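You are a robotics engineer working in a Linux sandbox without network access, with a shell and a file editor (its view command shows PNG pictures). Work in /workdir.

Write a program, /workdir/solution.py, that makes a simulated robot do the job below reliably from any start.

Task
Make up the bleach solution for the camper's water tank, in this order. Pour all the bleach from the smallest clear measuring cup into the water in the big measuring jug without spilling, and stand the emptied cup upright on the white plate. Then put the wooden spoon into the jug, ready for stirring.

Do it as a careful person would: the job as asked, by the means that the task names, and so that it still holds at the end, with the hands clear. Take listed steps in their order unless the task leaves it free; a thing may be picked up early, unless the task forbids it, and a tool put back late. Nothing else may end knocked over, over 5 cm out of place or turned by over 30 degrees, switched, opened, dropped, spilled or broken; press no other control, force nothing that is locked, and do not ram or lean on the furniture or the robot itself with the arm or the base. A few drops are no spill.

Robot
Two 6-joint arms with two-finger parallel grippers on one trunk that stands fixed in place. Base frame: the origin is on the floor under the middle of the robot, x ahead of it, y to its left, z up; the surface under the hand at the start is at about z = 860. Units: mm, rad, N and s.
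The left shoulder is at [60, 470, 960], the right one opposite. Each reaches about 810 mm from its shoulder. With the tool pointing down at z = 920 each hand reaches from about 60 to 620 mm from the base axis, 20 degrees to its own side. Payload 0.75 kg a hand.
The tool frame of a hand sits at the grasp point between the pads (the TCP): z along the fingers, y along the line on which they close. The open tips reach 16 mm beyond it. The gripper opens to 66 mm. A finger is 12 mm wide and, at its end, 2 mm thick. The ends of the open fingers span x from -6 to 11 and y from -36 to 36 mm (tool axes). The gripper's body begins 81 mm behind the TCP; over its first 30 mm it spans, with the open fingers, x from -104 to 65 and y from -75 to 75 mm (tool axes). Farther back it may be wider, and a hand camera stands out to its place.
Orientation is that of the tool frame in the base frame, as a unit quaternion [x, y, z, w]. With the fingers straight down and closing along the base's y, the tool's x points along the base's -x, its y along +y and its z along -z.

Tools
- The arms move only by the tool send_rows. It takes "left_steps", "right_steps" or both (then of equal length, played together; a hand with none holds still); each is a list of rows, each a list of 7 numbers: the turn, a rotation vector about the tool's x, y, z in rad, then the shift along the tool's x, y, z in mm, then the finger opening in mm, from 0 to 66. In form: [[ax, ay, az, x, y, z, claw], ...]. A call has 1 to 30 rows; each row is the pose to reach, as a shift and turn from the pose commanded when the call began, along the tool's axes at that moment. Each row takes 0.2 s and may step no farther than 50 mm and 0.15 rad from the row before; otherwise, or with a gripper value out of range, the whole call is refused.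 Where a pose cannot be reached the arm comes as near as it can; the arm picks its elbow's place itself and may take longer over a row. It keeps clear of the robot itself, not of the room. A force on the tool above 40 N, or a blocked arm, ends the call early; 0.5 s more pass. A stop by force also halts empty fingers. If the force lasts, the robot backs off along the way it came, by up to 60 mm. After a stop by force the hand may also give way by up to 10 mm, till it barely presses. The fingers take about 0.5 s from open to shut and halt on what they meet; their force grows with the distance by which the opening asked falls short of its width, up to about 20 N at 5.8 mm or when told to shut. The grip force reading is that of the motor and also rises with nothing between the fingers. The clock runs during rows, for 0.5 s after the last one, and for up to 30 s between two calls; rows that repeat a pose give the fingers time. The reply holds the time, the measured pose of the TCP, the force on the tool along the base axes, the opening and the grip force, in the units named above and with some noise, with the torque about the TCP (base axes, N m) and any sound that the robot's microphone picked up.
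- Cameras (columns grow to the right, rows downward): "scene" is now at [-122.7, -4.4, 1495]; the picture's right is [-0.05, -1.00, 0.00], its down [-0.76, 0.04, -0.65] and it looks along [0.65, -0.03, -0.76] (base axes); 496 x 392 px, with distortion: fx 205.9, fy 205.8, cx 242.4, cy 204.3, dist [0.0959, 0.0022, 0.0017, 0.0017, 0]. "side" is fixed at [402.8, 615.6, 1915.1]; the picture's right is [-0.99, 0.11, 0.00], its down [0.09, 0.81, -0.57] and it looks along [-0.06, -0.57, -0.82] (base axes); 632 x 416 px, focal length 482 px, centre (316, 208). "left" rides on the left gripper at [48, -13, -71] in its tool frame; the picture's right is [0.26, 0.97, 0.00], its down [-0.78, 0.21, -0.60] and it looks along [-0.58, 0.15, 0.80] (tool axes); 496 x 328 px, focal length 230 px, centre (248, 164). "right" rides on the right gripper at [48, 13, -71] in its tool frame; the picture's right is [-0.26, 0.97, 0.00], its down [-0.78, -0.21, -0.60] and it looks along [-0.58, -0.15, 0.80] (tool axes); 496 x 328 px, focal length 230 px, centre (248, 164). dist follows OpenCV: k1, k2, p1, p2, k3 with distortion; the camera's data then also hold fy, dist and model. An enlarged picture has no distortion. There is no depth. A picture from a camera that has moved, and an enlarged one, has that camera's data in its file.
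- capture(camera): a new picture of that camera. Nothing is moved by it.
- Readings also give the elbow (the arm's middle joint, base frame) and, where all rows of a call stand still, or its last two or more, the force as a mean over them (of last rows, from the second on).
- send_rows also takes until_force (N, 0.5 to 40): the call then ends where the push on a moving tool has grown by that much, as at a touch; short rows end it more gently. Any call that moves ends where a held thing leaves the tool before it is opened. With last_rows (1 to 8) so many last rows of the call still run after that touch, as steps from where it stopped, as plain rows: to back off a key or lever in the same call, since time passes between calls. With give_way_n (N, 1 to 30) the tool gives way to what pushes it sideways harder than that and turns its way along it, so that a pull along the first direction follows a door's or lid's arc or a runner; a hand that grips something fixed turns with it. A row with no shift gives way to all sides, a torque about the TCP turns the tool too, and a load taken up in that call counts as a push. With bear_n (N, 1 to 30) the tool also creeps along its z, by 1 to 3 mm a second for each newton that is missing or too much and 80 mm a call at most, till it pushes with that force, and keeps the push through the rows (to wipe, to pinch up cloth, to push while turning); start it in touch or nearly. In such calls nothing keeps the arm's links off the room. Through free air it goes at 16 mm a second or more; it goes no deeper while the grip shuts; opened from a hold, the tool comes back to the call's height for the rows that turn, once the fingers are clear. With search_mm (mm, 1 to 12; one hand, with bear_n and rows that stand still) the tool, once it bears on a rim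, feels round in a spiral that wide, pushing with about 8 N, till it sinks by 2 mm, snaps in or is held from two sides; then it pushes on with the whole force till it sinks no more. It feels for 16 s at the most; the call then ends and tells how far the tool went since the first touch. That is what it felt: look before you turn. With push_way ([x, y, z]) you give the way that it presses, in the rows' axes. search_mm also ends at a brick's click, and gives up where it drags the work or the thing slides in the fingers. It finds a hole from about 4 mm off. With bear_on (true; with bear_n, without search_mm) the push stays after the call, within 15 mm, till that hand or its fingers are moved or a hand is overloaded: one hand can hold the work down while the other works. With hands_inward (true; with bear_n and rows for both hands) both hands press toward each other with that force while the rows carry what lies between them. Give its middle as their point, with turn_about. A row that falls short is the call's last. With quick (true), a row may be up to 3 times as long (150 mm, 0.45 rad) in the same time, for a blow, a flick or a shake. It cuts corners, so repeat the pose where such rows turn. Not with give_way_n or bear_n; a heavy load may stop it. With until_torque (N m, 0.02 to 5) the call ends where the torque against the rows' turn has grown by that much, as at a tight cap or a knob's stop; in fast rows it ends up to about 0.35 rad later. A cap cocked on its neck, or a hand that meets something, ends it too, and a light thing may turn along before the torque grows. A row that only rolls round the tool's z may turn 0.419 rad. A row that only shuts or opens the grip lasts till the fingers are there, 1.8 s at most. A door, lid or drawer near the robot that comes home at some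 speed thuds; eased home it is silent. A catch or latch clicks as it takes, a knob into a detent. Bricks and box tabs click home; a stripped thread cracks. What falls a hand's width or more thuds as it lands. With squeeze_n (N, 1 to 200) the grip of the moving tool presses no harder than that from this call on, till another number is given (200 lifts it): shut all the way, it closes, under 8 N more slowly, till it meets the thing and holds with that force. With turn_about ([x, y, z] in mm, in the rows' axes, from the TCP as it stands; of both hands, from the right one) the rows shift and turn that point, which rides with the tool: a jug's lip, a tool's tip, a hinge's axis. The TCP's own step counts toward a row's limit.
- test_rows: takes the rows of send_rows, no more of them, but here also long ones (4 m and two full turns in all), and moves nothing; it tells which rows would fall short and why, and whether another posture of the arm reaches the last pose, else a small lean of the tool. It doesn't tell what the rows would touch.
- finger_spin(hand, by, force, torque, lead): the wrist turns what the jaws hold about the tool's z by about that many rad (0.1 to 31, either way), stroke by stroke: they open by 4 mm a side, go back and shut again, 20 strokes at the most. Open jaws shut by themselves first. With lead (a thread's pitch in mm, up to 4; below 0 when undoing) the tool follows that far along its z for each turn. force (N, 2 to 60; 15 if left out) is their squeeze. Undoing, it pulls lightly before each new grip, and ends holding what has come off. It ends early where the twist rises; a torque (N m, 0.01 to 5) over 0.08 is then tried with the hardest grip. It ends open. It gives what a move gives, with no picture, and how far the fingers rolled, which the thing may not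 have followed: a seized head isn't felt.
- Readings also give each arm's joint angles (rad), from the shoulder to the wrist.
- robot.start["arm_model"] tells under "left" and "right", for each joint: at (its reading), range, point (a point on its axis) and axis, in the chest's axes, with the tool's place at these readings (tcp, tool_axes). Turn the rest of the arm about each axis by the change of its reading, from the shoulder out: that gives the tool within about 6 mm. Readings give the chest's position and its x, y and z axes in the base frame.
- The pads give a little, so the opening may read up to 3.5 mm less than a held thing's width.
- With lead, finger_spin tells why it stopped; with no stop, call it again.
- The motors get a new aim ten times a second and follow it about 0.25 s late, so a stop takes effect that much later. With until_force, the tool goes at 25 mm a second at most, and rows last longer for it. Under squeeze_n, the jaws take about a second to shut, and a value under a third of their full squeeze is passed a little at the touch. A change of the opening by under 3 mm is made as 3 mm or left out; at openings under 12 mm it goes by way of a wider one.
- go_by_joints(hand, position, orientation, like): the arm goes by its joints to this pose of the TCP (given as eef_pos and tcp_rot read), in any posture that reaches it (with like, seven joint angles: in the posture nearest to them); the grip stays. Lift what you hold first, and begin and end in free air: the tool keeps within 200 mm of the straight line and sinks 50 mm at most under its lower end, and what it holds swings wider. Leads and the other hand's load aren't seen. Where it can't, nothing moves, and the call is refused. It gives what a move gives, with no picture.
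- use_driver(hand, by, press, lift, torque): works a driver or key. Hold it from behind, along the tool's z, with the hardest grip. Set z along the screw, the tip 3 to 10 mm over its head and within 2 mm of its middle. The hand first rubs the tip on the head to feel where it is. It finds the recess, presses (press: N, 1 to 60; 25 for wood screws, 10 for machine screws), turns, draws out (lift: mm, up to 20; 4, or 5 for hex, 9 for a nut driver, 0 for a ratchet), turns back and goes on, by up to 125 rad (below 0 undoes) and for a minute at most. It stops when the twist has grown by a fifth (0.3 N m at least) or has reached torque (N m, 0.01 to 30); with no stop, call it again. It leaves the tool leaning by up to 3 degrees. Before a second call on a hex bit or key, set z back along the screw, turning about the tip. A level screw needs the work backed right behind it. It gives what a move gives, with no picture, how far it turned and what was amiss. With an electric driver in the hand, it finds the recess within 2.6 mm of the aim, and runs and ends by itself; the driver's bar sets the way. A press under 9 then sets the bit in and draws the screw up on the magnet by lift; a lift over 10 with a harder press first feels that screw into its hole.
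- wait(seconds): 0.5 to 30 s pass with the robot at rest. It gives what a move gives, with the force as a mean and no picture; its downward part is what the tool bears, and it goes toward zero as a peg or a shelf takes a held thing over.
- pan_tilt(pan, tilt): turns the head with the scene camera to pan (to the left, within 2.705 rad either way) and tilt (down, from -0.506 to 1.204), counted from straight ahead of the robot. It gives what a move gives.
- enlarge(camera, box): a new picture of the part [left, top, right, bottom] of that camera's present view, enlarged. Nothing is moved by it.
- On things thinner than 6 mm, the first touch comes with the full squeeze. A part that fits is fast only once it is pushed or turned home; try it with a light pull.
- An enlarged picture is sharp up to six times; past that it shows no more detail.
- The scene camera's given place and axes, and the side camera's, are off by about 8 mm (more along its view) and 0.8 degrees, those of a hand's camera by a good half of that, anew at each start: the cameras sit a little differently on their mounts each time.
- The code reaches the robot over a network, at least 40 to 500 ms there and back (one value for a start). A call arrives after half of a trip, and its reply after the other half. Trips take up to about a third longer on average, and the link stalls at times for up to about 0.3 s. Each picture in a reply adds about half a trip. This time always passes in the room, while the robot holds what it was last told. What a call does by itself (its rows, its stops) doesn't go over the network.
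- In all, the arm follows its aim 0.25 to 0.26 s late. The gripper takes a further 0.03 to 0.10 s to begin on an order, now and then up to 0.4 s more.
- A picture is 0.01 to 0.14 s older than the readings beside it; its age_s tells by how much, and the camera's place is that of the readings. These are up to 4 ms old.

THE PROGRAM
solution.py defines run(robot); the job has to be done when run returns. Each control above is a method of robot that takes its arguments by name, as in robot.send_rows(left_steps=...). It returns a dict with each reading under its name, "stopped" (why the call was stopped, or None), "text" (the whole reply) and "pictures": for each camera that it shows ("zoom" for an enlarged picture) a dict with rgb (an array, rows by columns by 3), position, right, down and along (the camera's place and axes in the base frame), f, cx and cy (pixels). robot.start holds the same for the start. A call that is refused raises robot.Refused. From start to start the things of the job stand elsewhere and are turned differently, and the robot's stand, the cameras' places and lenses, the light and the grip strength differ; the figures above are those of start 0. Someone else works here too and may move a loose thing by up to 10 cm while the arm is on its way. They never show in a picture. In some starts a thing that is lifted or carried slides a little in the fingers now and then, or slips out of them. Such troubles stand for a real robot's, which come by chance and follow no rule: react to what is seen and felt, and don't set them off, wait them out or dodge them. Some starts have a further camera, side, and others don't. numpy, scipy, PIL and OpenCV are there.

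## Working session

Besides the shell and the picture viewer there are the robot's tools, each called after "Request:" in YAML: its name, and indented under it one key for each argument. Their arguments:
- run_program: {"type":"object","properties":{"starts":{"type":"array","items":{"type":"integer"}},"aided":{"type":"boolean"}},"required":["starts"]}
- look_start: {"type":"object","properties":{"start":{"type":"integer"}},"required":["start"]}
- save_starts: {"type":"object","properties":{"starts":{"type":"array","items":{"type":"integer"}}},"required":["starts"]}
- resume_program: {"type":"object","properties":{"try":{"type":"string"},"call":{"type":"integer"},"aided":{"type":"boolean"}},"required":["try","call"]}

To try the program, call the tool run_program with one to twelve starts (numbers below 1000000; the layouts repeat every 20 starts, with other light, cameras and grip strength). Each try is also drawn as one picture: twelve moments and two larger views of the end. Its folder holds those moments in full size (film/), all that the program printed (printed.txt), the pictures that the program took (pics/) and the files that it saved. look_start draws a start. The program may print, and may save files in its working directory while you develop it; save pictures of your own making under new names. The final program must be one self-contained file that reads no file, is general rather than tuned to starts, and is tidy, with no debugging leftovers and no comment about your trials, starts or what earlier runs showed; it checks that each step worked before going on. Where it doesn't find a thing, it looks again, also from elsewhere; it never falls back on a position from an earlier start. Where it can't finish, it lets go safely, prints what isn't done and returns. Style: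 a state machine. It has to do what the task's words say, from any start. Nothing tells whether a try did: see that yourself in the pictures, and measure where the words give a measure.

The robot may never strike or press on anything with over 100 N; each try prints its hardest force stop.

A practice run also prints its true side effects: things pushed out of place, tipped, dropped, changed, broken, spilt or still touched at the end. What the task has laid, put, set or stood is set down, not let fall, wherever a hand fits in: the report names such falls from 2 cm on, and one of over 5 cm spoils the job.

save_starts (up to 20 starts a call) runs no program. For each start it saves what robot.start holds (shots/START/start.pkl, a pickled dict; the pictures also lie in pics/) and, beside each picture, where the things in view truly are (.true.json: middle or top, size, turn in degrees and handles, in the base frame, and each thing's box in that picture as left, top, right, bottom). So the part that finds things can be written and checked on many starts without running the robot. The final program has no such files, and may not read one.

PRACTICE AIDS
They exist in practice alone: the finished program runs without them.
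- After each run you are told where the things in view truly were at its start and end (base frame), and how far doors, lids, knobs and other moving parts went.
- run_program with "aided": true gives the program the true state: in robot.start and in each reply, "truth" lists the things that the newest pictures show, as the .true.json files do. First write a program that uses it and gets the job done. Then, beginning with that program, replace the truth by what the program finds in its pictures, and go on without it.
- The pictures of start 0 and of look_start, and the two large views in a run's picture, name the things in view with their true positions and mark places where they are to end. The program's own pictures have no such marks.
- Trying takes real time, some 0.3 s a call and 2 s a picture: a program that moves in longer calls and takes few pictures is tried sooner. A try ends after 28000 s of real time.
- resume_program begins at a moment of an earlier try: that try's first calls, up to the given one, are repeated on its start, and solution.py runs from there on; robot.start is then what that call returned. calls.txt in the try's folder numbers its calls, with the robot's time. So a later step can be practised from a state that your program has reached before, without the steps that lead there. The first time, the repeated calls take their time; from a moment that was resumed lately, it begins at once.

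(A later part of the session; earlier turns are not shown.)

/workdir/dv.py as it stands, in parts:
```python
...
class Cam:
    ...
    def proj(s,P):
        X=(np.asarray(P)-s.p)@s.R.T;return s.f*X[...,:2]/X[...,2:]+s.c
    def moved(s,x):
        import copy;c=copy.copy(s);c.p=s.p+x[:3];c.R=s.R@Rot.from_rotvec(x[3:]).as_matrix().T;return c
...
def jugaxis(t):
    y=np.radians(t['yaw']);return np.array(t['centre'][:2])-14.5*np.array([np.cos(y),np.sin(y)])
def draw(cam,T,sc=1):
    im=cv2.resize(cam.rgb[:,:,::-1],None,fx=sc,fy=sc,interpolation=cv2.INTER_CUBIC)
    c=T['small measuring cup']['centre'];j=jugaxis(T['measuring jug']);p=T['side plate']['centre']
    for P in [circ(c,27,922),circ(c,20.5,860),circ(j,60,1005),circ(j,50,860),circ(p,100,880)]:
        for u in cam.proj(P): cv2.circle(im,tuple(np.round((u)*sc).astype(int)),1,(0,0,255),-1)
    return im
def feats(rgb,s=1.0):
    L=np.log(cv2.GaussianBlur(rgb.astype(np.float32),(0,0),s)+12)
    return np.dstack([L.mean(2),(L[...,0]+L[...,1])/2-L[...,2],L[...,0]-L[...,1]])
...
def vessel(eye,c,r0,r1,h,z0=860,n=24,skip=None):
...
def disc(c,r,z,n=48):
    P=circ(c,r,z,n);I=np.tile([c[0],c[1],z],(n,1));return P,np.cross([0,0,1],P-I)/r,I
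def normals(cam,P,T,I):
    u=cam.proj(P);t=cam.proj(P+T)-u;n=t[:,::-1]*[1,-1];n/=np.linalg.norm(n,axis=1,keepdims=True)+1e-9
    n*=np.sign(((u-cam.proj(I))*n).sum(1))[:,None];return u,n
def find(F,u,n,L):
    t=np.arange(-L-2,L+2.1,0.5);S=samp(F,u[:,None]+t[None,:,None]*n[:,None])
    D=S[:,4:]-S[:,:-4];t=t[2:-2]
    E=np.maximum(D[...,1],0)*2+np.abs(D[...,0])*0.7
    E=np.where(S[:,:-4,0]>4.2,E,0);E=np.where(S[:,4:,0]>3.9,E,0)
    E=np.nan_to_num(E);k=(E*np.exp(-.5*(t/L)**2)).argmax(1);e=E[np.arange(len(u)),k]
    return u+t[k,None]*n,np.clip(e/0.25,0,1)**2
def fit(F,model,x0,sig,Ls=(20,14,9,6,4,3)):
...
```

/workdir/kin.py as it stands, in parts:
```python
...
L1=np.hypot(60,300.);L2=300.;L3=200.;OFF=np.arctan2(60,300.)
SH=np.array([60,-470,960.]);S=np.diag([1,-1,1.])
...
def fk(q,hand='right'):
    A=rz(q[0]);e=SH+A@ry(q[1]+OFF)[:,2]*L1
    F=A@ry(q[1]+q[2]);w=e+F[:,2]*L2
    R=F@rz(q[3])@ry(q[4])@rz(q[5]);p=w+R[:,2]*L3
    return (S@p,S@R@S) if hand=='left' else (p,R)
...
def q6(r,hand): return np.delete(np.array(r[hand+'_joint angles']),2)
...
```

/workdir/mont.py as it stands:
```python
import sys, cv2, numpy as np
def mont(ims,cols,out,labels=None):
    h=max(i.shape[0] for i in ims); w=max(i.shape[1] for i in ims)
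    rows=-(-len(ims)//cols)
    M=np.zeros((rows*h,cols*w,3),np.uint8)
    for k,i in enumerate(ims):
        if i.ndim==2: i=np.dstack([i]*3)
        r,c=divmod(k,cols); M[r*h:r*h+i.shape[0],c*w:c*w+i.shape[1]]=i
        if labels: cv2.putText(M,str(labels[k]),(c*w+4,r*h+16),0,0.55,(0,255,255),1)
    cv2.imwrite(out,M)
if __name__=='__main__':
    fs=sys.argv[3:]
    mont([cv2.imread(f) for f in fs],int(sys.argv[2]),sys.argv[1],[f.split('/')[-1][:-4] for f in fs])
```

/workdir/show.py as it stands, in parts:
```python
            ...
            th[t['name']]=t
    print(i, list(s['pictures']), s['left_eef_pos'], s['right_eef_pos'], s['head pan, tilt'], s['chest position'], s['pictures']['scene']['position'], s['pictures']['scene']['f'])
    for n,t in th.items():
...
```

View /workdir/pics/a.png

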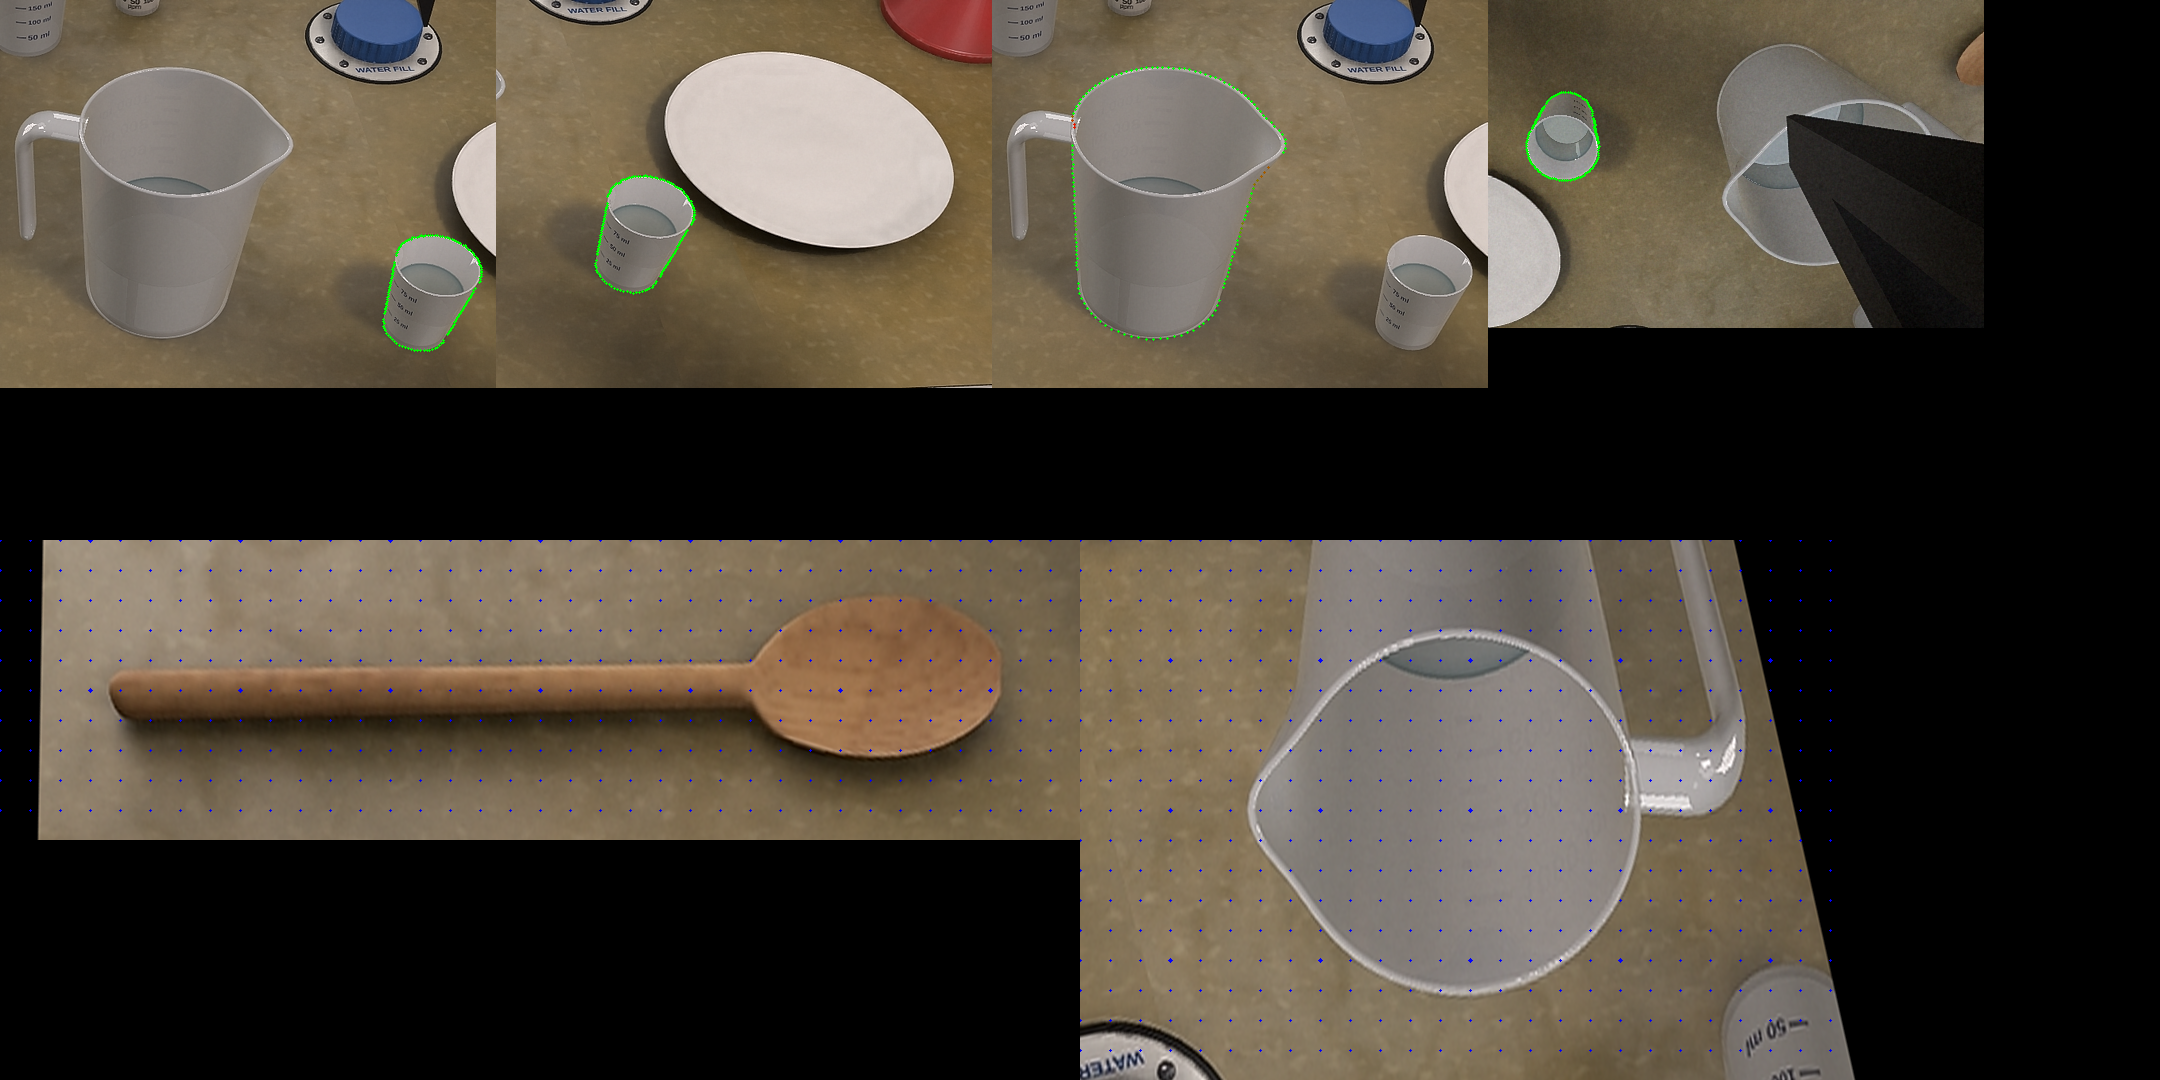

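```bash
cd /workdir; cat > t2.py <<'E'
from dv import *
from kin import *
import sys
np.set_printoptions(suppress=True,linewidth=160)
def things(cam,T):
    j=T['measuring jug']
    parts=[vessel(cam.p,T['small measuring cup']['centre'],21,27,62),vessel(cam.p,jugaxis(j),50.5,60,144.5,skip=np.radians(j['yaw']+180)),disc(T['side plate']['centre'],99.5,879.5)]
    return [np.vstack(x) for x in zip(*parts)]
for st in range(4):
    L=pickle.load(open(f'runs/003_start{st}/log.pkl','rb'))
    T={t['name']:t for t in L[0][1]['truth']}
    cams=[Cam(l[5]['pictures']['right']) for l in L[1:]];Q=[q6(l[4],'right') for l in L[1:]];Fs=[feats(c.rgb,0.7) for c in cams]
    def corr(k,x):
        p,R=fk(Q[k]);p2,R2=fk(Q[k]+np.radians(x[:6]+x[12:18+0] if 0 else x[:6]));c=cams[k]
        cp=R.T@(c.p-p)+x[6:9];cR=c.R@R@Rot.from_rotvec(np.radians(x[9:12])).as_matrix().T
        import copy;o=copy.copy(c);o.p=p2+R2@cp;o.R=cR@R2.T;return o
    x=np.zeros(12);sig=np.array([1,1,1,3,3,3,3,3,3,.3,.3,.3]);M=[things(c,T) for c in cams]
    for Ln in (24,24,16,16,10,7,5,4,3):
        ob=[]
        for k in range(16):
            c=corr(k,x);u,n=normals(c,*M[k]);m,w=find(Fs[k],u,n,Ln);w*=((M[k][0]-c.p)@c.R[2]>30);ob.append((m[w>.3],n[w>.3],w[w>.3],M[k][0][w>.3]))
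        def res(x):
            r=np.concatenate([((corr(k,x).proj(P)-m)*n).sum(1)*w/(Ln/4) for k,(m,n,w,P) in enumerate(ob)]);return np.r_[np.sign(r)*np.sqrt(np.log1p(r*r)),x/sig]
        x=least_squares(res,x,x_scale=sig,max_nfev=15).x
    print(st,np.round(x,2))
    print('  per-pic med px',np.round([np.median(abs(((corr(k,x).proj(P)-m)*n).sum(1))) if len(P) else -1 for k,(m,n,w,P) in enumerate(ob)],1))
    out=[]
    for k in range(16):
        c=corr(k,x);y,m,w,r=fit(Fs[k],lambda y:(c.moved(y),*M[k]),np.zeros(6),np.array([5,5,5,.02,.02,.02]),Ls=(8,6,4,3))
        p,R=fk(Q[k]);p2,R2=fk(Q[k]+np.radians(x[:6]))
        out.append(np.r_[y[:3],np.degrees(y[3:]),p2-p,np.degrees(Rot.from_matrix(R.T@R2).as_rotvec())])
    out=np.array(out);print('  extra rms',np.round(np.sqrt((out[:,:6]**2).mean(0)),1),'tcp err mean',np.round(out[:,6:].mean(0),1),'sd',np.round(out[:,6:].std(0),1))
    if st==1: mont([draw(corr(k,x),T)[:200] for k in range(12)],4,'pics/a.png')
E
time python3 t2.py
```

```text
0 [-0.51 -0.18  0.7   1.   -1.31  3.49  2.99  1.66  1.79 -0.35 -0.05  0.04]
  per-pic med px [0.5 0.5 0.5 0.5 0.5 0.  0.5 0.  0.5 0.5 0.  0.5 0.  0.5 0.2 0.5]
  extra rms [2.  1.3 1.2 0.2 0.3 0.2] tcp err mean [ 2.4  0.7 -1.7 -0.3 -0.6  3.9] sd [1.  1.  1.2 0.8 0.7 0.2]
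1 [ 0.34 -0.    0.24 -0.85 -0.24 -3.18  5.87  4.33 -6.26  0.05 -0.1  -0.03]
  per-pic med px [0.  0.5 0.  0.5 0.5 0.5 0.5 0.1 0.5 0.5 0.  0.5 0.  0.5 0.  0.5]
  extra rms [0.8 0.7 1.  0.1 0.2 0.1] tcp err mean [ 0.2  0.2 -1.2  0.3 -0.1 -3.7] sd [0.3 0.4 1.2 0.3 0.6 0.2]
2 [ 1.16  0.33  0.07 -2.19 -1.35 -1.64 -4.97 -1.57  5.86 -0.6   0.25 -0.07]
  per-pic med px [0.5 0.5 0.5 0.5 0.5 0.5 0.5 0.5 0.  0.5 0.5 0.5 0.5 0.5 0.5 0.5]
  extra rms [3.5 2.7 2.9 0.3 0.7 0.4] tcp err mean [ 2.3  5.  -0.4  0.4 -0.8 -3. ] sd [1.7 2.1 2.9 1.2 1.4 0.6]
3 [ 1.25  0.6  -0.39 -1.94 -1.05  0.06 -2.39 -2.92  3.2   0.16  0.4   0.02]
  per-pic med px [0.5 0.5 0.5 0.5 0.5 0.5 0.5 0.5 0.5 0.5 0.5 0.5 0.5 0.  0.5 0.5]
  extra rms [3.1 2.4 2.3 0.3 0.7 0.3] tcp err mean [ 1.5  6.2 -0.5  0.2 -0.7 -1.1] sd [2.  2.  2.4 1.1 1.3 0.5]
real	0m8.967s
user	0m15.105s
sys	0m0.212s
```

```bash
cd /workdir; cat > t3.py <<'E'
import pickle
from kin import *
np.set_printoptions(suppress=True,linewidth=160,precision=2)
rows=[]
for st in range(4):
    L=pickle.load(open(f'runs/003_start{st}/log.pkl','rb'))
    prev=q6(L[0][1],'right')
    for l in L[1:]:
        q=l[2];m=q6(l[3],'right');m2=q6(l[4],'right');rows.append((st,q,m-prev,np.degrees(m-q),np.degrees(m2-q),l[3]['time_s']));prev=m2
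Q=np.array([r[1] for r in rows]);D=np.array([r[2] for r in rows]);LG=np.array([r[3] for r in rows]);LG2=np.array([r[4] for r in rows])
re=L1*np.sin(Q[:,1]+OFF);rw=re+L2*np.sin(Q[:,1]+Q[:,2]);rt=np.array([(fk(q)[0]-SH)[:2]@[np.cos(q[0]),np.sin(q[0])] for q in Q])
for j in range(6):
    for s in(1,-1):
        k=D[:,j]*s>0.04
        X=np.c_[np.ones(k.sum()),re[k]/300,(rw-re)[k]/300,(rt-rw)[k]/200];c=np.linalg.lstsq(X,LG[k,j],rcond=None)[0]
        print(j,s,k.sum(),'mean %.2f sd %.2f  later %.2f'%(LG[k,j].mean(),LG[k,j].std(),LG2[k,j].mean()),c,'res %.2f'%(X@c-LG[k,j]).std())
E
python3 t3.py
```

```text
0 1 33 mean -0.26 sd 0.08  later -0.17 [-0.47  0.2   0.11  0.22] res 0.07
0 -1 30 mean 0.21 sd 0.10  later 0.16 [ 0.4   0.07 -0.26  0.14] res 0.10
1 1 26 mean 0.14 sd 0.15  later 0.23 [-1.65  0.2   1.77  0.25] res 0.13
1 -1 34 mean 1.79 sd 0.33  later 1.71 [0.98 1.41 0.75 0.35] res 0.13
2 1 31 mean -0.26 sd 0.13  later -0.11 [-1.12 -0.08  0.95 -0.19] res 0.12
2 -1 27 mean 0.85 sd 0.25  later 0.67 [ 1.35  0.64 -0.78 -0.01] res 0.20
3 1 30 mean -0.37 sd 0.21  later -0.28 [-0.1  -0.19 -0.4   0.34] res 0.19
3 -1 34 mean 0.41 sd 0.21  later 0.29 [-1.04  0.03  1.63 -0.44] res 0.20
4 1 24 mean -0.27 sd 0.22  later -0.17 [-1.24 -0.26  1.07  0.4 ] res 0.18
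4 -1 34 mean 0.42 sd 0.18  later 0.35 [ 0.84  0.08 -0.63  0.51] res 0.16
5 1 33 mean -0.31 sd 0.14  later -0.20 [ 0.17 -0.08 -0.49  0.02] res 0.14
5 -1 31 mean 0.20 sd 0.21  later 0.14 [ 0.66  0.19 -0.51 -0.04] res 0.19
```

```bash
mkdir -p /workdir/src; cd /workdir/src; cat > 00_head.py <<'E'
"""Make up the bleach solution for the camper's water tank.

The right hand pours the small cup into the jug and stands it on the plate; the left hand
then stands the wooden spoon in the jug.  The things are found by fitting their outlines to
the pictures, and the same fits calibrate the cameras and the arms as the job goes on.

Units are mm and rad.  A pose is a 4 x 4 matrix in the base frame; most functions also take
whole arrays of poses.
"""
from collections import namedtuple
from itertools import product

import cv2
import numpy as np
from scipy.ndimage import maximum_filter1d, uniform_filter1d
from scipy.optimize import least_squares
from scipy.spatial.transform import Rotation

X, Y, Z = 0, 1, 2
DEG = np.pi / 180

COUNTER_Z = 860.0
OPEN, SHUT = 66.0, 0.0
FINGER_REACH = 16.0            # of the tips, beyond the TCP

Vessel = namedtuple("Vessel", "foot rim height")        # two radii and the height
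CUP = Vessel(21.0, 27.0, 62.0)
JUG = Vessel(50.5, 60.0, 144.5)
JUG_FLOOR, JUG_SPOUT, JUG_HANDLE = 5.0, 12.0, 95.0
PLATE_RADIUS, PLATE_RIM, PLATE_FLOOR = 99.5, 19.5, 8.0
SPOON_LENGTH, HANDLE_RADIUS = 299.0, 6.0
BOWL_LENGTH, BOWL_WIDTH = 85.0, 48.0


class Setback(Exception):
    """A step did not work; the state machine decides how to go on."""


# ---------------------------------------------------------------------------- geometry

def shift(x=0.0, y=0.0, z=0.0):
    x, y, z = np.broadcast_arrays(x, y, z)
    pose = np.tile(np.eye(4), x.shape + (1, 1))
    pose[..., :3, 3] = np.stack([x, y, z], -1)
    return pose


def turn(axis, angle):
    angle = np.asarray(angle, float)
    pose = np.tile(np.eye(4), angle.shape + (1, 1))
    i, j = (axis + 1) % 3, (axis + 2) % 3
    pose[..., i, i] = pose[..., j, j] = np.cos(angle)
    pose[..., j, i], pose[..., i, j] = np.sin(angle), -np.sin(angle)
    return pose


def screw(six):
    """The pose given by a shift and a rotation vector."""
    pose = shift(*six[:3])
    pose[:3, :3] = cv2.Rodrigues(np.array(six[3:], float))[0]
    return pose


def unscrew(pose):
    return np.concatenate([spot(pose), Rotation.from_matrix(pose[..., :3, :3]).as_rotvec()], -1)


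def spot(pose):
    return pose[..., :3, 3]


def inverse(pose):
    return np.linalg.inv(pose)


def apply(pose, points):
    """Points (..., n, 3) taken from the frame of a pose into its parent's frame."""
    return points @ np.swapaxes(pose[..., :3, :3], -1, -2) + spot(pose)[..., None, :]


def norm(vectors):
    return np.linalg.norm(vectors, axis=-1)


def span(count):
    return np.linspace(0.0, 1.0, count)


def options(*values):
    """All combinations of the values, as one flat array for each argument."""
    return [grid.ravel() for grid in np.meshgrid(*values, indexing="ij")]


def line(start, end, count=16):
    """Poses on the straight way from one pose to another."""
    twist = unscrew(inverse(start) @ end)
    return np.array([start @ screw(twist * part) for part in span(count)])


def aimed(azimuth, pitch, roll=0.0):
    """The tool pointing along an azimuth, pitched below the horizon and rolled about itself."""
    return turn(Z, azimuth) @ turn(Y, np.pi / 2 + pitch) @ turn(Z, roll)


def heading(pose, axis=X):
    return np.arctan2(pose[..., 1, axis], pose[..., 0, axis])


def lean(pose):
    """The angle between a pose's z axis and the vertical."""
    return np.arccos(np.clip(pose[..., 2, 2], -1, 1))


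def standing(x, y, yaw=0.0):
    """The pose of a thing on the counter."""
    return shift(x, y, COUNTER_Z) @ turn(Z, yaw)

E
cat > 10_arm.py <<'E'

# ---------------------------------------------------------------------------- the arms

def hand_balls(gap):
    """Balls (x, y, z, radius in the tool frame) that enclose the gripper; the fingers come first."""
    fingers = [(x, side * (gap / 2 + y), z, radius)
               for x, y, z, radius in [(2, 1, 9, 8), (1, 3, -8, 12), (0, 6, -32, 19), (0, 8, -60, 28)]
               for side in (-1, 1)]
    body = [(0, -48, -100, 36), (0, 0, -100, 36), (0, 48, -100, 36),
            (50, -13, -80, 17), (50, 13, -80, 17), (-45, 0, -122, 26), (-86, 0, -116, 34),
            (0, 0, -150, 38), (0, 0, -205, 50)]
    return np.array(fingers + body, float)


class Arm:
    """Kinematics and motion of one arm.

    Joint angles and poses are the true ones: `offset`, which the pictures calibrate, is what
    the joints truly have more than their readings.  The left arm is the right one mirrored.
    """
    JOINTS = [0, 1, 3, 4, 5, 6]                 # the third of the seven readings is a dummy

    def __init__(self, robot, hand):
        self.robot, self.hand = robot, hand
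        self.side = 1.0 if hand == "left" else -1.0
        self.mirror = np.diag([1.0, -self.side, 1.0, 1.0])
        model = robot.start["arm_model"][hand]
        points = np.array(model["point"] + [model["tcp"]]) + robot.start["chest position"]
        self.shoulder = points[1]
        points = apply(self.mirror, points)
        self.base = shift(*points[1])
        upper_arm = self.base @ turn(Z, model["at"][0]) @ turn(Y, model["at"][1])
        self.elbow = apply(inverse(upper_arm), points[3:4])[0] * [1, 0, 1]
        self.forearm = norm(points[5] - points[3])
        self.hand_length = norm(points[7] - points[5])
        self.limits = np.array(model["range"])[self.JOINTS]
        self.offset = np.zeros(6)
        self.extra_lag = np.zeros((2, 6))       # learnt, for joints turning down and up
        self.commanded = None
        self.claw = OPEN
        self.read(robot.start)

    def read(self, reply):
        self.reading = np.array(reply[f"{self.hand}_joint angles"])[self.JOINTS]
        self.gap = reply[f"{self.hand}_finger_gap"]

    @property
    def joints(self):
        return self.reading + self.offset

    @property
    def tool(self):
        return self.forward(self.joints)

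    def frames(self, joints):
        """The poses of the elbow and the tool."""
        q = np.moveaxis(joints, -1, 0)
        elbow = self.base @ turn(Z, q[0]) @ turn(Y, q[1]) @ shift(*self.elbow) @ turn(Y, q[2])
        tool = (elbow @ shift(z=self.forearm) @ turn(Z, q[3]) @ turn(Y, q[4]) @ turn(Z, q[5])
                @ shift(z=self.hand_length))
        return self.mirror @ elbow @ self.mirror, self.mirror @ tool @ self.mirror

    def forward(self, joints):
        return self.frames(joints)[1]

    def solve(self, tool):
        """The joint angles for tool poses, elbow up and wrist bent forward; NaN if too far."""
        tool = self.mirror @ tool @ self.mirror
        wrist = spot(tool) - self.hand_length * tool[..., :3, Z] - spot(self.base)
        upper, fore, far = norm(self.elbow), self.forearm, norm(wrist)
        far = np.where(far < upper + fore - 5, far, np.nan)
        yaw = np.arctan2(wrist[..., Y], wrist[..., X])
        slope = np.arctan2(norm(wrist[..., :2]), wrist[..., Z])
        first = (slope - np.arctan2(self.elbow[X], self.elbow[Z])
                 - np.arccos(np.clip((upper**2 + far**2 - fore**2) / (2 * upper * far), -1, 1)))
        second = slope + np.arccos(np.clip((fore**2 + far**2 - upper**2) / (2 * fore * far), -1, 1))
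        rest = turn(Y, -second) @ turn(Z, -yaw) @ tool
        return np.stack([yaw, first, second - first, heading(rest, Z), lean(rest),
                         np.arctan2(rest[..., 2, 1], -rest[..., 2, 0])], -1)

    def bearing(self, point):
        """The azimuth of a point as seen from the shoulder."""
        return np.arctan2(point[Y] - self.shoulder[Y], point[X] - self.shoulder[X])

    def balls(self, joints, gap):
        """Centres and radii of balls that enclose the gripper and the forearm."""
        elbow, tool = self.frames(joints)
        hand = hand_balls(gap)
        forearm = np.outer(span(5)[:-1], [0, 0, self.forearm])
        centres = np.concatenate([apply(tool, hand[:, :3]), apply(elbow, forearm)], -2)
        return centres, np.append(hand[:, 3], [45.0] * len(forearm))

    def strain(self, paths):
        """How awkward joint paths (..., steps, 6) are: 0 if easy, infinite if impossible."""
        slack = np.minimum(paths - self.limits[:, 0], self.limits[:, 1] - paths).min((-1, -2))
        bend = paths[..., 4].min(-1)
        jump = np.abs(np.diff(paths, axis=-2)).max((-1, -2), initial=0.0)
        cost = (40 * np.maximum(0.3 - slack, 0) + 40 * np.maximum(0.4 - bend, 0)
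                + 20 * np.maximum(0.75 - paths[..., 2].min(-1), 0))
        return np.where((slack > 0.07) & (bend > 0.14) & (jump < 1.0), cost, np.inf)

    def lag(self, joints, drive):
        """How far soft joints rest from their command after turning down (-1) or up (+1)."""
        lifting = 1.7 + 1.45 * np.sin(joints[1] + 0.2)
        down = DEG * np.array([0.2, lifting, 0.8, 0.38, 0.4, 0.2]) + self.extra_lag[0]
        up = DEG * np.array([-0.24, 0.15, -0.22, -0.35, -0.25, -0.28]) + self.extra_lag[1]
        return (down + up) / 2 + drive * (up - down) / 2

    def swing(self, joints):
        """Go by the joints through free air; this also tells what pose is commanded."""
        aim = joints - self.offset
        aim = aim - self.lag(joints, np.clip((joints - self.joints) / (0.15 * DEG), -1, 1))
        tool = self.forward(aim)
        self.commanded = None
        try:
            reply = self.robot.go_by_joints(
                hand=self.hand, position=spot(tool).tolist(), like=np.insert(aim, 2, 0.0).tolist(),
                orientation=Rotation.from_matrix(tool[:3, :3]).as_quat().tolist())
        except self.robot.Refused as refusal:
            raise Setback(f"the {self.hand} arm cannot swing there: {refusal}")
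        self.check(reply)
        self.commanded = tool

    def move(self, path, speed=150.0, learn=True):
        """Go from here along a joint path, at about `speed` mm/s and gently at both ends."""
        path = np.vstack([self.joints, path])
        if not np.isfinite(path).all():
            raise Setback(f"the {self.hand} arm does not reach")
        steps = unscrew(inverse(self.forward(path[:-1])) @ self.forward(path[1:]))
        lengths = np.max([norm(steps[:, :3]), 250 * norm(steps[:, 3:]),
                          180 * np.abs(np.diff(path, axis=0)).max(1)], axis=0)
        way = np.append(0.0, np.cumsum(lengths + 1e-6))
        paces = np.convolve(np.ones(int(np.ceil(way[-1] / (0.2 * speed)))), np.ones(3))
        marks = way[-1] * np.cumsum(paces) / paces.sum()
        stops = np.stack([np.interp(marks, way, angles) for angles in path.T], -1)
        aims, drive = [], np.zeros(6)
        for before, stop in zip(np.vstack([path[0], stops]), stops):
            drive = np.clip(drive + (stop - before) / (0.15 * DEG), -1, 1)
            aims.append(stop - self.offset - self.lag(stop, drive))
        self.send(self.forward(np.array(aims)))
        if learn:
            error = np.clip(self.joints - path[-1], -0.5 * DEG, 0.5 * DEG)
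            self.extra_lag += 0.8 * error * np.array([drive < -0.9, drive > 0.9])
            self.extra_lag = np.clip(self.extra_lag, -1.0 * DEG, 1.0 * DEG)

    def slide(self, tool, speed=150.0, within=None, learn=True):
        """Go straight to a pose and, if asked, correct till the TCP is within so many mm."""
        self.move(self.solve(line(self.tool, tool)[1:]), speed, learn)
        for _ in range(4):
            if within is None or norm(spot(self.tool) - spot(tool)) < within:
                break
            self.move(self.solve(tool), speed)

    def grip(self, claw):
        self.claw = claw
        self.send([self.last_command()] * 2)

    def last_command(self):
        if self.commanded is None:
            return self.forward(self.reading - self.lag(self.joints, 0.0))
        return self.commanded

    def send(self, poses):
        """Command poses in turn, with further rows wherever a step would be too long."""
        rows = [self.last_command()]
        for pose in poses:
            step = unscrew(inverse(rows[-1]) @ pose)
            rows += list(line(rows[-1], pose, 2 + int(max(norm(step[:3]) / 48, norm(step[3:]) / 0.14)))[1:])
        for first in range(1, len(rows), 30):
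            batch = np.array(rows[first:first + 30])
            steps = [[*six[3:], *six[:3], self.claw]
                     for six in unscrew(inverse(rows[first - 1]) @ batch).tolist()]
            self.commanded = None
            self.check(self.robot.send_rows(**{f"{self.hand}_steps": steps}))
            self.commanded = batch[-1]

    def check(self, reply):
        self.read(reply)
        if reply["stopped"]:
            raise Setback(f"the {self.hand} arm was stopped: {reply['stopped']}")

E
cat > 30_plan.py <<'E'

# ---------------------------------------------------------------------------- planning
# Every planner lists many ways to do its step and gives the one that costs least.

# Upright cylinders (x, y, radius, height) that enclose each thing, in its own frame.
BULK = {
    "cup": [(0, 0, CUP.rim, CUP.height)],
    "jug": [(0, 0, JUG.rim, JUG.height), (-58, 0, 15, JUG.height),
            (72, 0, 14, 140), (89, 0, 14, 138)],
    "plate": [(0, 0, PLATE_RADIUS, PLATE_RIM)],
    "spoon": [(42, 0, 36, 16)] + [(x, 0, 12, 12) for x in range(95, 300, 20)],
}
# Balls (x, y, z, radius) that enclose a carried thing, in its own frame.
LOAD = {
    "cup": np.array([(radius * np.cos(a), radius * np.sin(a), z, 2.0)
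                     for radius, z in [(CUP.foot, 0), (24, 31), (CUP.rim, CUP.height)]
                     for a in np.arange(8) * np.pi / 4]),
    "spoon": np.array([(22, 0, 8, 22), (55, 0, 8, 25)] + [(x, 0, 6, 8) for x in range(100, 300, 48)], float),
}
CUP_GRIP_HEIGHT = 39.0
CARRY_Z = COUNTER_Z + JUG.height + 22           # of a carried thing's lowest point
POUR_TILT = 116 * DEG
SPOON_SLOPE = 69 * DEG                          # at which it is stood in the jug


def obstacles(things, but=()):
    """Cylinders (x, y, radius, top) in the base frame round the things that stand about."""
    found = [(*apply(pose, np.array([[x, y, 0.0]]))[0, :2], radius, spot(pose)[Z] + height)
             for name, pose in things.items() if name not in but
             for x, y, radius, height in BULK[name]]
    return np.array(found).reshape(-1, 4)


def clearance(centres, radii, cylinders):
    """The least room between balls (..., n, 3) and cylinders."""
    room = np.full(centres.shape[:-2], np.inf)
    for x, y, radius, top in cylinders:
        aside = np.hypot(centres[..., X] - x, centres[..., Y] - y) - radius
        above = centres[..., Z] - top
        outside = np.hypot(np.maximum(aside, 0), np.maximum(above, 0))
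        room = np.minimum(room, (outside + np.minimum(np.maximum(aside, above), 0) - radii).min(-1))
    return room


def tightness(room):
    return np.where(room > 3, 0.04 * np.maximum(28 - room, 0) ** 2, np.inf)


def path_cost(arm, paths, gap, cylinders, depth, load=None):
    """The cost of joint paths (n, steps, 6).

    `load` is a carried thing's name and its pose in the tool frame.  Bottles and other things
    stand at the back of the counter, so the arm should stay high or this side of x = `depth`.
    """
    cost = arm.strain(paths)
    live = np.flatnonzero(np.isfinite(cost))
    centres, radii = arm.balls(paths[live], gap)
    floor = np.where(centres[..., X] - radii < 200, COUNTER_Z + 60, COUNTER_Z)
    room = np.minimum(clearance(centres, radii, cylinders),
                      (centres[..., Z] - radii - floor)[..., 6:].min(-1))
    back = np.minimum(centres[..., X] + radii - depth, COUNTER_Z + 220 - centres[..., Z] + radii).max(-1)
    if load is not None:
        name, hold = load
        hold = np.broadcast_to(hold, cost.shape + (4, 4))[live, None]
        centres = apply(arm.forward(paths[live]) @ hold, LOAD[name][:, :3])
        room = np.minimum(room, clearance(centres, LOAD[name][:, 3], cylinders))
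        back = np.maximum(back, (centres[..., X] - depth - 40).max(-1))
    cost[live] += tightness(room.min(-1)) + 0.15 * np.maximum(back.max(-1), 0)
    return cost


def cheapest(cost, what):
    if not np.isfinite(cost).any():
        raise Setback(f"there is no clear way to {what}")
    return int(np.argmin(cost))


def joint_line(start, end, count=14):
    return start[..., None, :] + span(count)[:, None] * (end - start)[..., None, :]


def backed(tool, distance):
    return tool @ shift(z=-np.asarray(distance))


def cup_grip(azimuth, pitch):
    """The tool's pose in the cup's frame."""
    return shift(z=CUP_GRIP_HEIGHT) @ aimed(azimuth, pitch)


def plan_cup_grip(arm, things):
    """The azimuth and pitch from which to take the cup, so that it can be poured and set down."""
    x, y, z = spot(things["cup"])
    pitches = DEG * np.array([30, 35, 41, 48])
    later = []
    for pitch in pitches:
        hold = inverse(cup_grip(0.0, pitch))
        later.append(pour_ways(arm, things, hold)[1].min() + set_down_ways(arm, things, hold)[1].min())
    azimuth, which = options(arm.bearing((x, y)) + DEG * np.arange(-80, 81, 5), range(len(pitches)))
    grips = (shift(x, y, z) @ cup_grip(azimuth, pitches[which]))[:, None]
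    around = obstacles(things, but=["cup"])
    approach = arm.solve(backed(grips, 130 * span(6)))
    lift = arm.solve(shift(z=(CARRY_Z - z) * span(8)) @ grips)
    cost = (path_cost(arm, approach, OPEN, around, x + 70) + np.array(later)[which]
            + path_cost(arm, lift, 50.0, around, x + 70) / 2)
    best = cheapest(cost, "take the cup")
    return azimuth[best], pitches[which[best]]


def pour_ways(arm, things, hold):
    """Joint paths that tip the held cup over the jug, and their costs.

    The hand rolls about its own axis and flattens a little.  The cup's lip stays over the
    jug's mouth, as low as the cup and the gripper allow.
    """
    centre = spot(things["jug"])
    bearing = arm.bearing(centre)
    aside, way, last_pitch, short = (value[:, None] for value in options(
        DEG * np.arange(-45, 61, 7.5), [-1, 1], DEG * np.array([4, 12, 20, 27]), [0, 11, 22]))
    up = hold[:3, Z]
    first_pitch, first_roll = np.arcsin(-up[Z]), np.arctan2(up[Y], -up[X])
    full = (np.cos(POUR_TILT) - np.sin(first_pitch) * np.sin(last_pitch)) / (np.cos(first_pitch) * np.cos(last_pitch))
    part = 0.01 + 0.99 * span(18)
    pitch = first_pitch + (last_pitch - first_pitch) * np.minimum(1.6 * part, 1)
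    tools = aimed(bearing + aside, pitch, first_roll + way * part * np.arccos(np.maximum(full, -1)))
    cups = tools @ hold
    downhill = np.arctan2(-cups[..., 2, Y], -cups[..., 2, X])
    downhill[:, 0] = downhill[:, 1]
    lips = spot(cups @ turn(Z, downhill) @ shift(CUP.rim, 0, CUP.height))
    flow = heading(cups, Z)
    flow[:, 0] = flow[:, 1]
    behind = 10 * np.cos(np.minimum(lean(cups), np.pi / 2) - 0.5)
    target = np.stack(np.broadcast_arrays(centre[X] - short * np.cos(bearing) - behind * np.cos(flow),
                                          centre[Y] - short * np.sin(bearing) - behind * np.sin(flow),
                                          centre[Z] + JUG.height), -1)
    tools[..., :3, 3] = target - lips
    hand = hand_balls(50.0)
    centres = np.concatenate([apply(tools, hand[:, :3]), apply(tools @ hold, LOAD["cup"][:, :3])], -2)
    radii = np.append(hand[:, 3], LOAD["cup"][:, 3]) + 18
    rise = np.zeros(tools.shape[:2])
    for x, y, radius, top in obstacles({"jug": things["jug"]}):
        outside = np.maximum(np.hypot(centres[..., X] - x, centres[..., Y] - y) - radius, 0)
        need = top + np.sqrt(np.maximum(radii**2 - outside**2, 0)) - centres[..., Z]
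        rise = np.maximum(rise, np.where(outside < radii, need, 0).max(-1))
    rise = np.maximum(rise, uniform_filter1d(maximum_filter1d(rise, 2, axis=1), 3, axis=1))
    paths = arm.solve(shift(z=rise) @ tools)
    cost = (path_cost(arm, paths, 50.0, obstacles(things, but=["cup", "jug"]), centre[X] + 90)
            + 0.02 * short[:, 0] ** 2 + 0.3 * rise[:, 4:].mean(1) + np.where(full[:, 0] < -0.97, np.inf, 0))
    return paths, cost


def set_down_ways(arm, things, hold):
    """Tool poses that stand the held cup on the middle of the plate, and their costs."""
    x, y, z = spot(things["plate"])
    azimuth = arm.bearing((x, y)) + DEG * np.arange(-70, 71, 5)
    tools = shift(x, y, z + PLATE_FLOOR) @ turn(Z, azimuth - heading(inverse(hold), Z)) @ inverse(hold)
    around = obstacles(things, but=["cup", "plate"])
    descent = arm.solve(shift(z=(CARRY_Z - z) * span(8)) @ tools[:, None])
    retreat = arm.solve(backed(tools[:, None], 90 * span(4)))
    cost = (path_cost(arm, descent, 50.0, around, x + 70) + path_cost(arm, retreat, OPEN, around, x + 70)
            + 2 * np.abs(azimuth - arm.bearing((x, y))))
    return tools, cost


def spoon_grip(along, slant, flip):
    """The tool's pose in the spoon's frame: tips at the counter, either side of the handle."""
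    height = FINGER_REACH * np.cos(slant) + 6 * np.abs(np.sin(slant))
    return shift(along + (height - HANDLE_RADIUS) * np.tan(slant), 0, height) @ aimed(0.0, np.pi / 2 + slant, flip)


def spoon_in_jug(jug, azimuth, roll):
    """The spoon's pose with its tip on the jug's floor and its handle close to the rim."""
    return (shift(*spot(jug)) @ turn(Z, azimuth) @ shift(-10, 0, JUG_FLOOR + 4)
            @ turn(Y, -SPOON_SLOPE) @ turn(X, roll) @ shift(z=-HANDLE_RADIUS))


def dip_ways(arm, things, holds):
    """Joint paths that lower the spoon into the jug, for each hold and each way to lean it."""
    which, azimuth, roll = options(range(len(holds)), DEG * np.arange(0, 360, 24), DEG * np.arange(0, 360, 24))
    tools = spoon_in_jug(things["jug"], azimuth, roll) @ inverse(holds)[which]
    rise = CARRY_Z - COUNTER_Z - JUG_FLOOR
    descent = arm.solve(shift(z=rise * span(4)[::-1]) @ tools[:, None])
    retreat = arm.solve(backed(tools[:, None], 60 * span(2)))
    cost = path_cost(arm, np.concatenate([descent, retreat], 1), OPEN,
                     obstacles(things, but=["spoon"]), spot(things["jug"])[X] + 120)
    return which, azimuth, roll, descent[:, 0], cost


def carry_spoon_cost(arm, things, starts, ends, holds):
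    """The cost of swinging the spoon by the joints from over the counter to over the jug."""
    paths = joint_line(starts, ends)
    depth = max(spot(things["jug"])[X], spot(things.get("spoon", things["jug"]))[X]) + 120
    cost = path_cost(arm, paths, 12.0, obstacles(things, but=["spoon"]), depth, ("spoon", holds))
    lowest = apply(arm.forward(paths) @ holds[:, None], LOAD["spoon"][:, :3])[..., Z].min((-1, -2))
    return cost + tightness(lowest - COUNTER_Z - 40) + np.abs(ends - starts).sum(-1)


def plan_spoon_grip(arm, things):
    """The tool's pose in the spoon's frame from which the spoon can be stood in the jug."""
    along, slant, flip = options([215, 240, 270], DEG * np.array([-42, -30, -15, 0, 15, 30]), [0, np.pi])
    grips = spoon_grip(along, slant, flip)
    tools = (things["spoon"] @ grips)[:, None]
    around = obstacles(things, but=["spoon"])
    depth = spot(tools[:, 0])[:, X].max() + 70
    lift = arm.solve(shift(z=230 * span(6)) @ tools)
    cost = (path_cost(arm, arm.solve(backed(tools, 120 * span(4))), OPEN, around, depth)
            + path_cost(arm, lift, 12.0, around, depth) + 0.08 * (along - 215) + 12 * slant**2)
    cheapest(cost, "take the spoon")
    live = np.flatnonzero(np.isfinite(cost))
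    which, _, _, tops, dips = dip_ways(arm, things, inverse(grips[live]))
    which = live[which]
    total = cost[which] + dips
    few = np.argsort(total + np.abs(tops - lift[which, -1]).sum(-1))[:400]
    total = total[few] + carry_spoon_cost(arm, things, lift[which[few], -1], tops[few], inverse(grips[which[few]]))
    return grips[which[few[cheapest(total, "bring the spoon into the jug")]]]

E
cd ..; cat > build.sh <<'E'
#!/bin/sh
cd /workdir; cat src/[0-8]*.py > core.py
if [ "$1" = dev ]; then cat core.py dev_tail.py > solution.py; elif [ "$1" = final ]; then cp core.py solution.py; fi
E
chmod +x build.sh; ./build.sh
cat > lay.py <<'E'
import pickle, json, numpy as np
from core import *
NM={'small measuring cup':'cup','measuring jug':'jug','side plate':'plate','wooden spoon':'spoon'}
def truth_things(L):
    o={}
    for t in L:
        n=NM.get(t['name'])
        if not n or 'yaw' not in t: continue
        P=standing(t['centre'][0],t['centre'][1],np.radians(t['yaw']))
        if n=='jug': P=P@shift(-14.5)
        if n=='spoon': P=P@turn(Z,np.pi)@shift(-149.5)
        o[n]=P
    return o
class Fake:
    def __init__(s,i): s.start=pickle.load(open(f'/workdir/shots/{i}/start.pkl','rb'))
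def layout(i):
    L=[]
    for c in ['scene','side']: L+=json.load(open(f'/workdir/shots/{i}/pics/000_{c}.true.json'))['things']
    return truth_things(L)
E
cat > t4.py <<'E'
from lay import *
import time
np.set_printoptions(suppress=True,linewidth=200,precision=2)
for i in range(20):
    f=Fake(i);R=Arm(f,'right');Lf=Arm(f,'left');T=layout(i);t0=time.time()
    s=f'{i} '
    try:
        az,p=plan_cup_grip(R,T);hold=inverse(cup_grip(0,p));paths,c=pour_ways(R,T,hold);b=np.argmin(c);cups=R.forward(paths[b])@hold
        lip=apply(cups,LOAD['cup'][16:,:3])[...,2].min(-1)-1004.5
        s+=f"cup az {(az-R.bearing(spot(T['cup'])))/DEG:.0f} p {p/DEG:.0f} pour c {c[b]:.1f} opt {np.unravel_index(b,(15,2,4,3))[0]*7.5-45,*map(int,np.unravel_index(b,(15,2,4,3))[1:])} lip {lip[[0,4,8,12,17]].round()} bend {paths[b][:,4].min():.2f} set {set_down_ways(R,T,hold)[1].min():.1f}".replace('np.float64','')
    except Setback as e: s+=str(e)
    t1=time.time()
    try:
        g=plan_spoon_grip(Lf,T);s+=f" | spoon {spot(g)[0]:.0f} slant {np.arcsin(-g[0,2])/DEG:.0f} flip {int(g[1,1]<0)}"
    except Setback as e: s+=' | '+str(e)
    print(s,f'{t1-t0:.1f}s {time.time()-t1:.1f}s')
print(R.elbow,R.forearm,R.hand_length,spot(R.tool),f.start['right_eef_pos'],spot(Lf.tool),f.start['left_eef_pos'])
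E
python3 t4.py
```

```text
0 cup az -60 p 35 pour c 11.6 opt ((-45.0), 0, 3, 0) lip [82. 73. 49. 26. 20.] bend 0.94 set 0.7 | spoon 218 slant 15 flip 1 0.3s 0.1s
1 cup az -50 p 35 pour c 18.7 opt ((15.0), 1, 3, 1) lip [82. 73. 49. 26. 20.] bend 0.65 set 0.7 | spoon 218 slant 15 flip 1 0.3s 0.1s
2 cup az -40 p 35 pour c 11.6 opt ((-22.5), 0, 3, 0) lip [82. 73. 49. 26. 20.] bend 0.66 set 0.7 | spoon 218 slant 15 flip 0 0.3s 0.1s
3 cup az -60 p 35 pour c 11.6 opt ((-22.5), 0, 3, 0) lip [82. 73. 49. 26. 20.] bend 0.67 set 0.9 | spoon 215 slant -0 flip 0 0.3s 0.1s
4 cup az -20 p 35 pour c 15.2 opt ((-15.0), 0, 3, 1) lip [82. 73. 49. 26. 20.] bend 0.59 set 0.9 | spoon 218 slant 15 flip 1 0.3s 0.1s
5 cup az 25 p 35 pour c 11.6 opt ((-37.5), 0, 3, 0) lip [82. 73. 49. 26. 20.] bend 0.84 set 0.7 | there is no clear way to take the spoon 0.3s 0.0s
6 cup az 25 p 35 pour c 11.6 opt ((-45.0), 0, 3, 0) lip [82. 73. 49. 26. 20.] bend 0.97 set 0.7 | spoon 215 slant -0 flip 0 0.3s 0.1s
7 cup az -55 p 35 pour c 15.6 opt ((15.0), 1, 3, 1) lip [82. 73. 49. 26. 20.] bend 0.59 set 0.7 | spoon 221 slant 30 flip 0 0.4s 0.1s
8 cup az 30 p 35 pour c 11.6 opt ((-37.5), 0, 3, 0) lip [82. 73. 49. 26. 20.] bend 0.87 set 0.7 | spoon 218 slant 15 flip 0 0.3s 0.2s
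9 cup az 20 p 30 pour c 25.5 opt ((-15.0), 0, 2, 2) lip [82. 75. 53. 34. 20.] bend 0.46 set 0.8 | there is no clear way to take the spoon 0.3s 0.0s
10 cup az -25 p 30 pour c 25.4 opt ((-15.0), 0, 2, 2) lip [82. 75. 53. 34. 20.] bend 0.46 set 0.8 | spoon 215 slant -0 flip 1 0.3s 0.2s
11 cup az 35 p 35 pour c 11.6 opt ((-15.0), 0, 3, 0) lip [82. 73. 49. 26. 20.] bend 0.46 set 0.7 | spoon 215 slant -0 flip 0 0.5s 0.2s
12 cup az -50 p 35 pour c 11.6 opt ((-37.5), 0, 3, 0) lip [82. 73. 49. 26. 20.] bend 0.84 set 0.7 | spoon 215 slant -0 flip 0 0.5s 0.2s
13 cup az 20 p 35 pour c 11.6 opt ((-45.0), 0, 3, 0) lip [82. 73. 49. 26. 20.] bend 0.95 set 0.7 | spoon 215 slant -0 flip 1 0.5s 0.1s
14 cup az -35 p 30 pour c 27.2 opt ((-15.0), 0, 2, 2) lip [82. 75. 53. 34. 20.] bend 0.49 set 0.8 | spoon 215 slant -0 flip 1 0.4s 0.2s
15 cup az 35 p 48 pour c 13.6 opt ((-22.5), 0, 1, 0) lip [82. 74. 51. 44. 22.] bend 0.46 set 0.9 | spoon 234 slant -30 flip 0 0.5s 0.1s
16 cup az -45 p 35 pour c 15.5 opt ((-15.0), 0, 3, 1) lip [82. 73. 49. 26. 20.] bend 0.59 set 0.7 | spoon 218 slant 15 flip 1 0.4s 0.2s
17 cup az 25 p 35 pour c 11.6 opt ((-7.5), 0, 3, 0) lip [82. 73. 49. 26. 20.] bend 0.40 set 0.7 | spoon 231 slant -42 flip 1 0.5s 0.1s
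18 cup az -40 p 35 pour c 11.6 opt ((-37.5), 0, 3, 0) lip [82. 73. 49. 26. 20.] bend 0.87 set 0.7 | spoon 218 slant 15 flip 1 0.5s 0.2s
19 cup az 20 p 35 pour c 11.6 opt ((-45.0), 0, 3, 0) lip [82. 73. 49. 26. 20.] bend 0.99 set 0.7 | spoon 212 slant -15 flip 1 0.5s 0.1s
[ 59.59   0.   300.02] 299.94214442122 199.80580572145539 [ 300.4  -470.19 1157.82] [300.4, -470.4, 1158.1] [ 299.78  470.38 1157.81] [300.1, 470.3, 1158.1]
```

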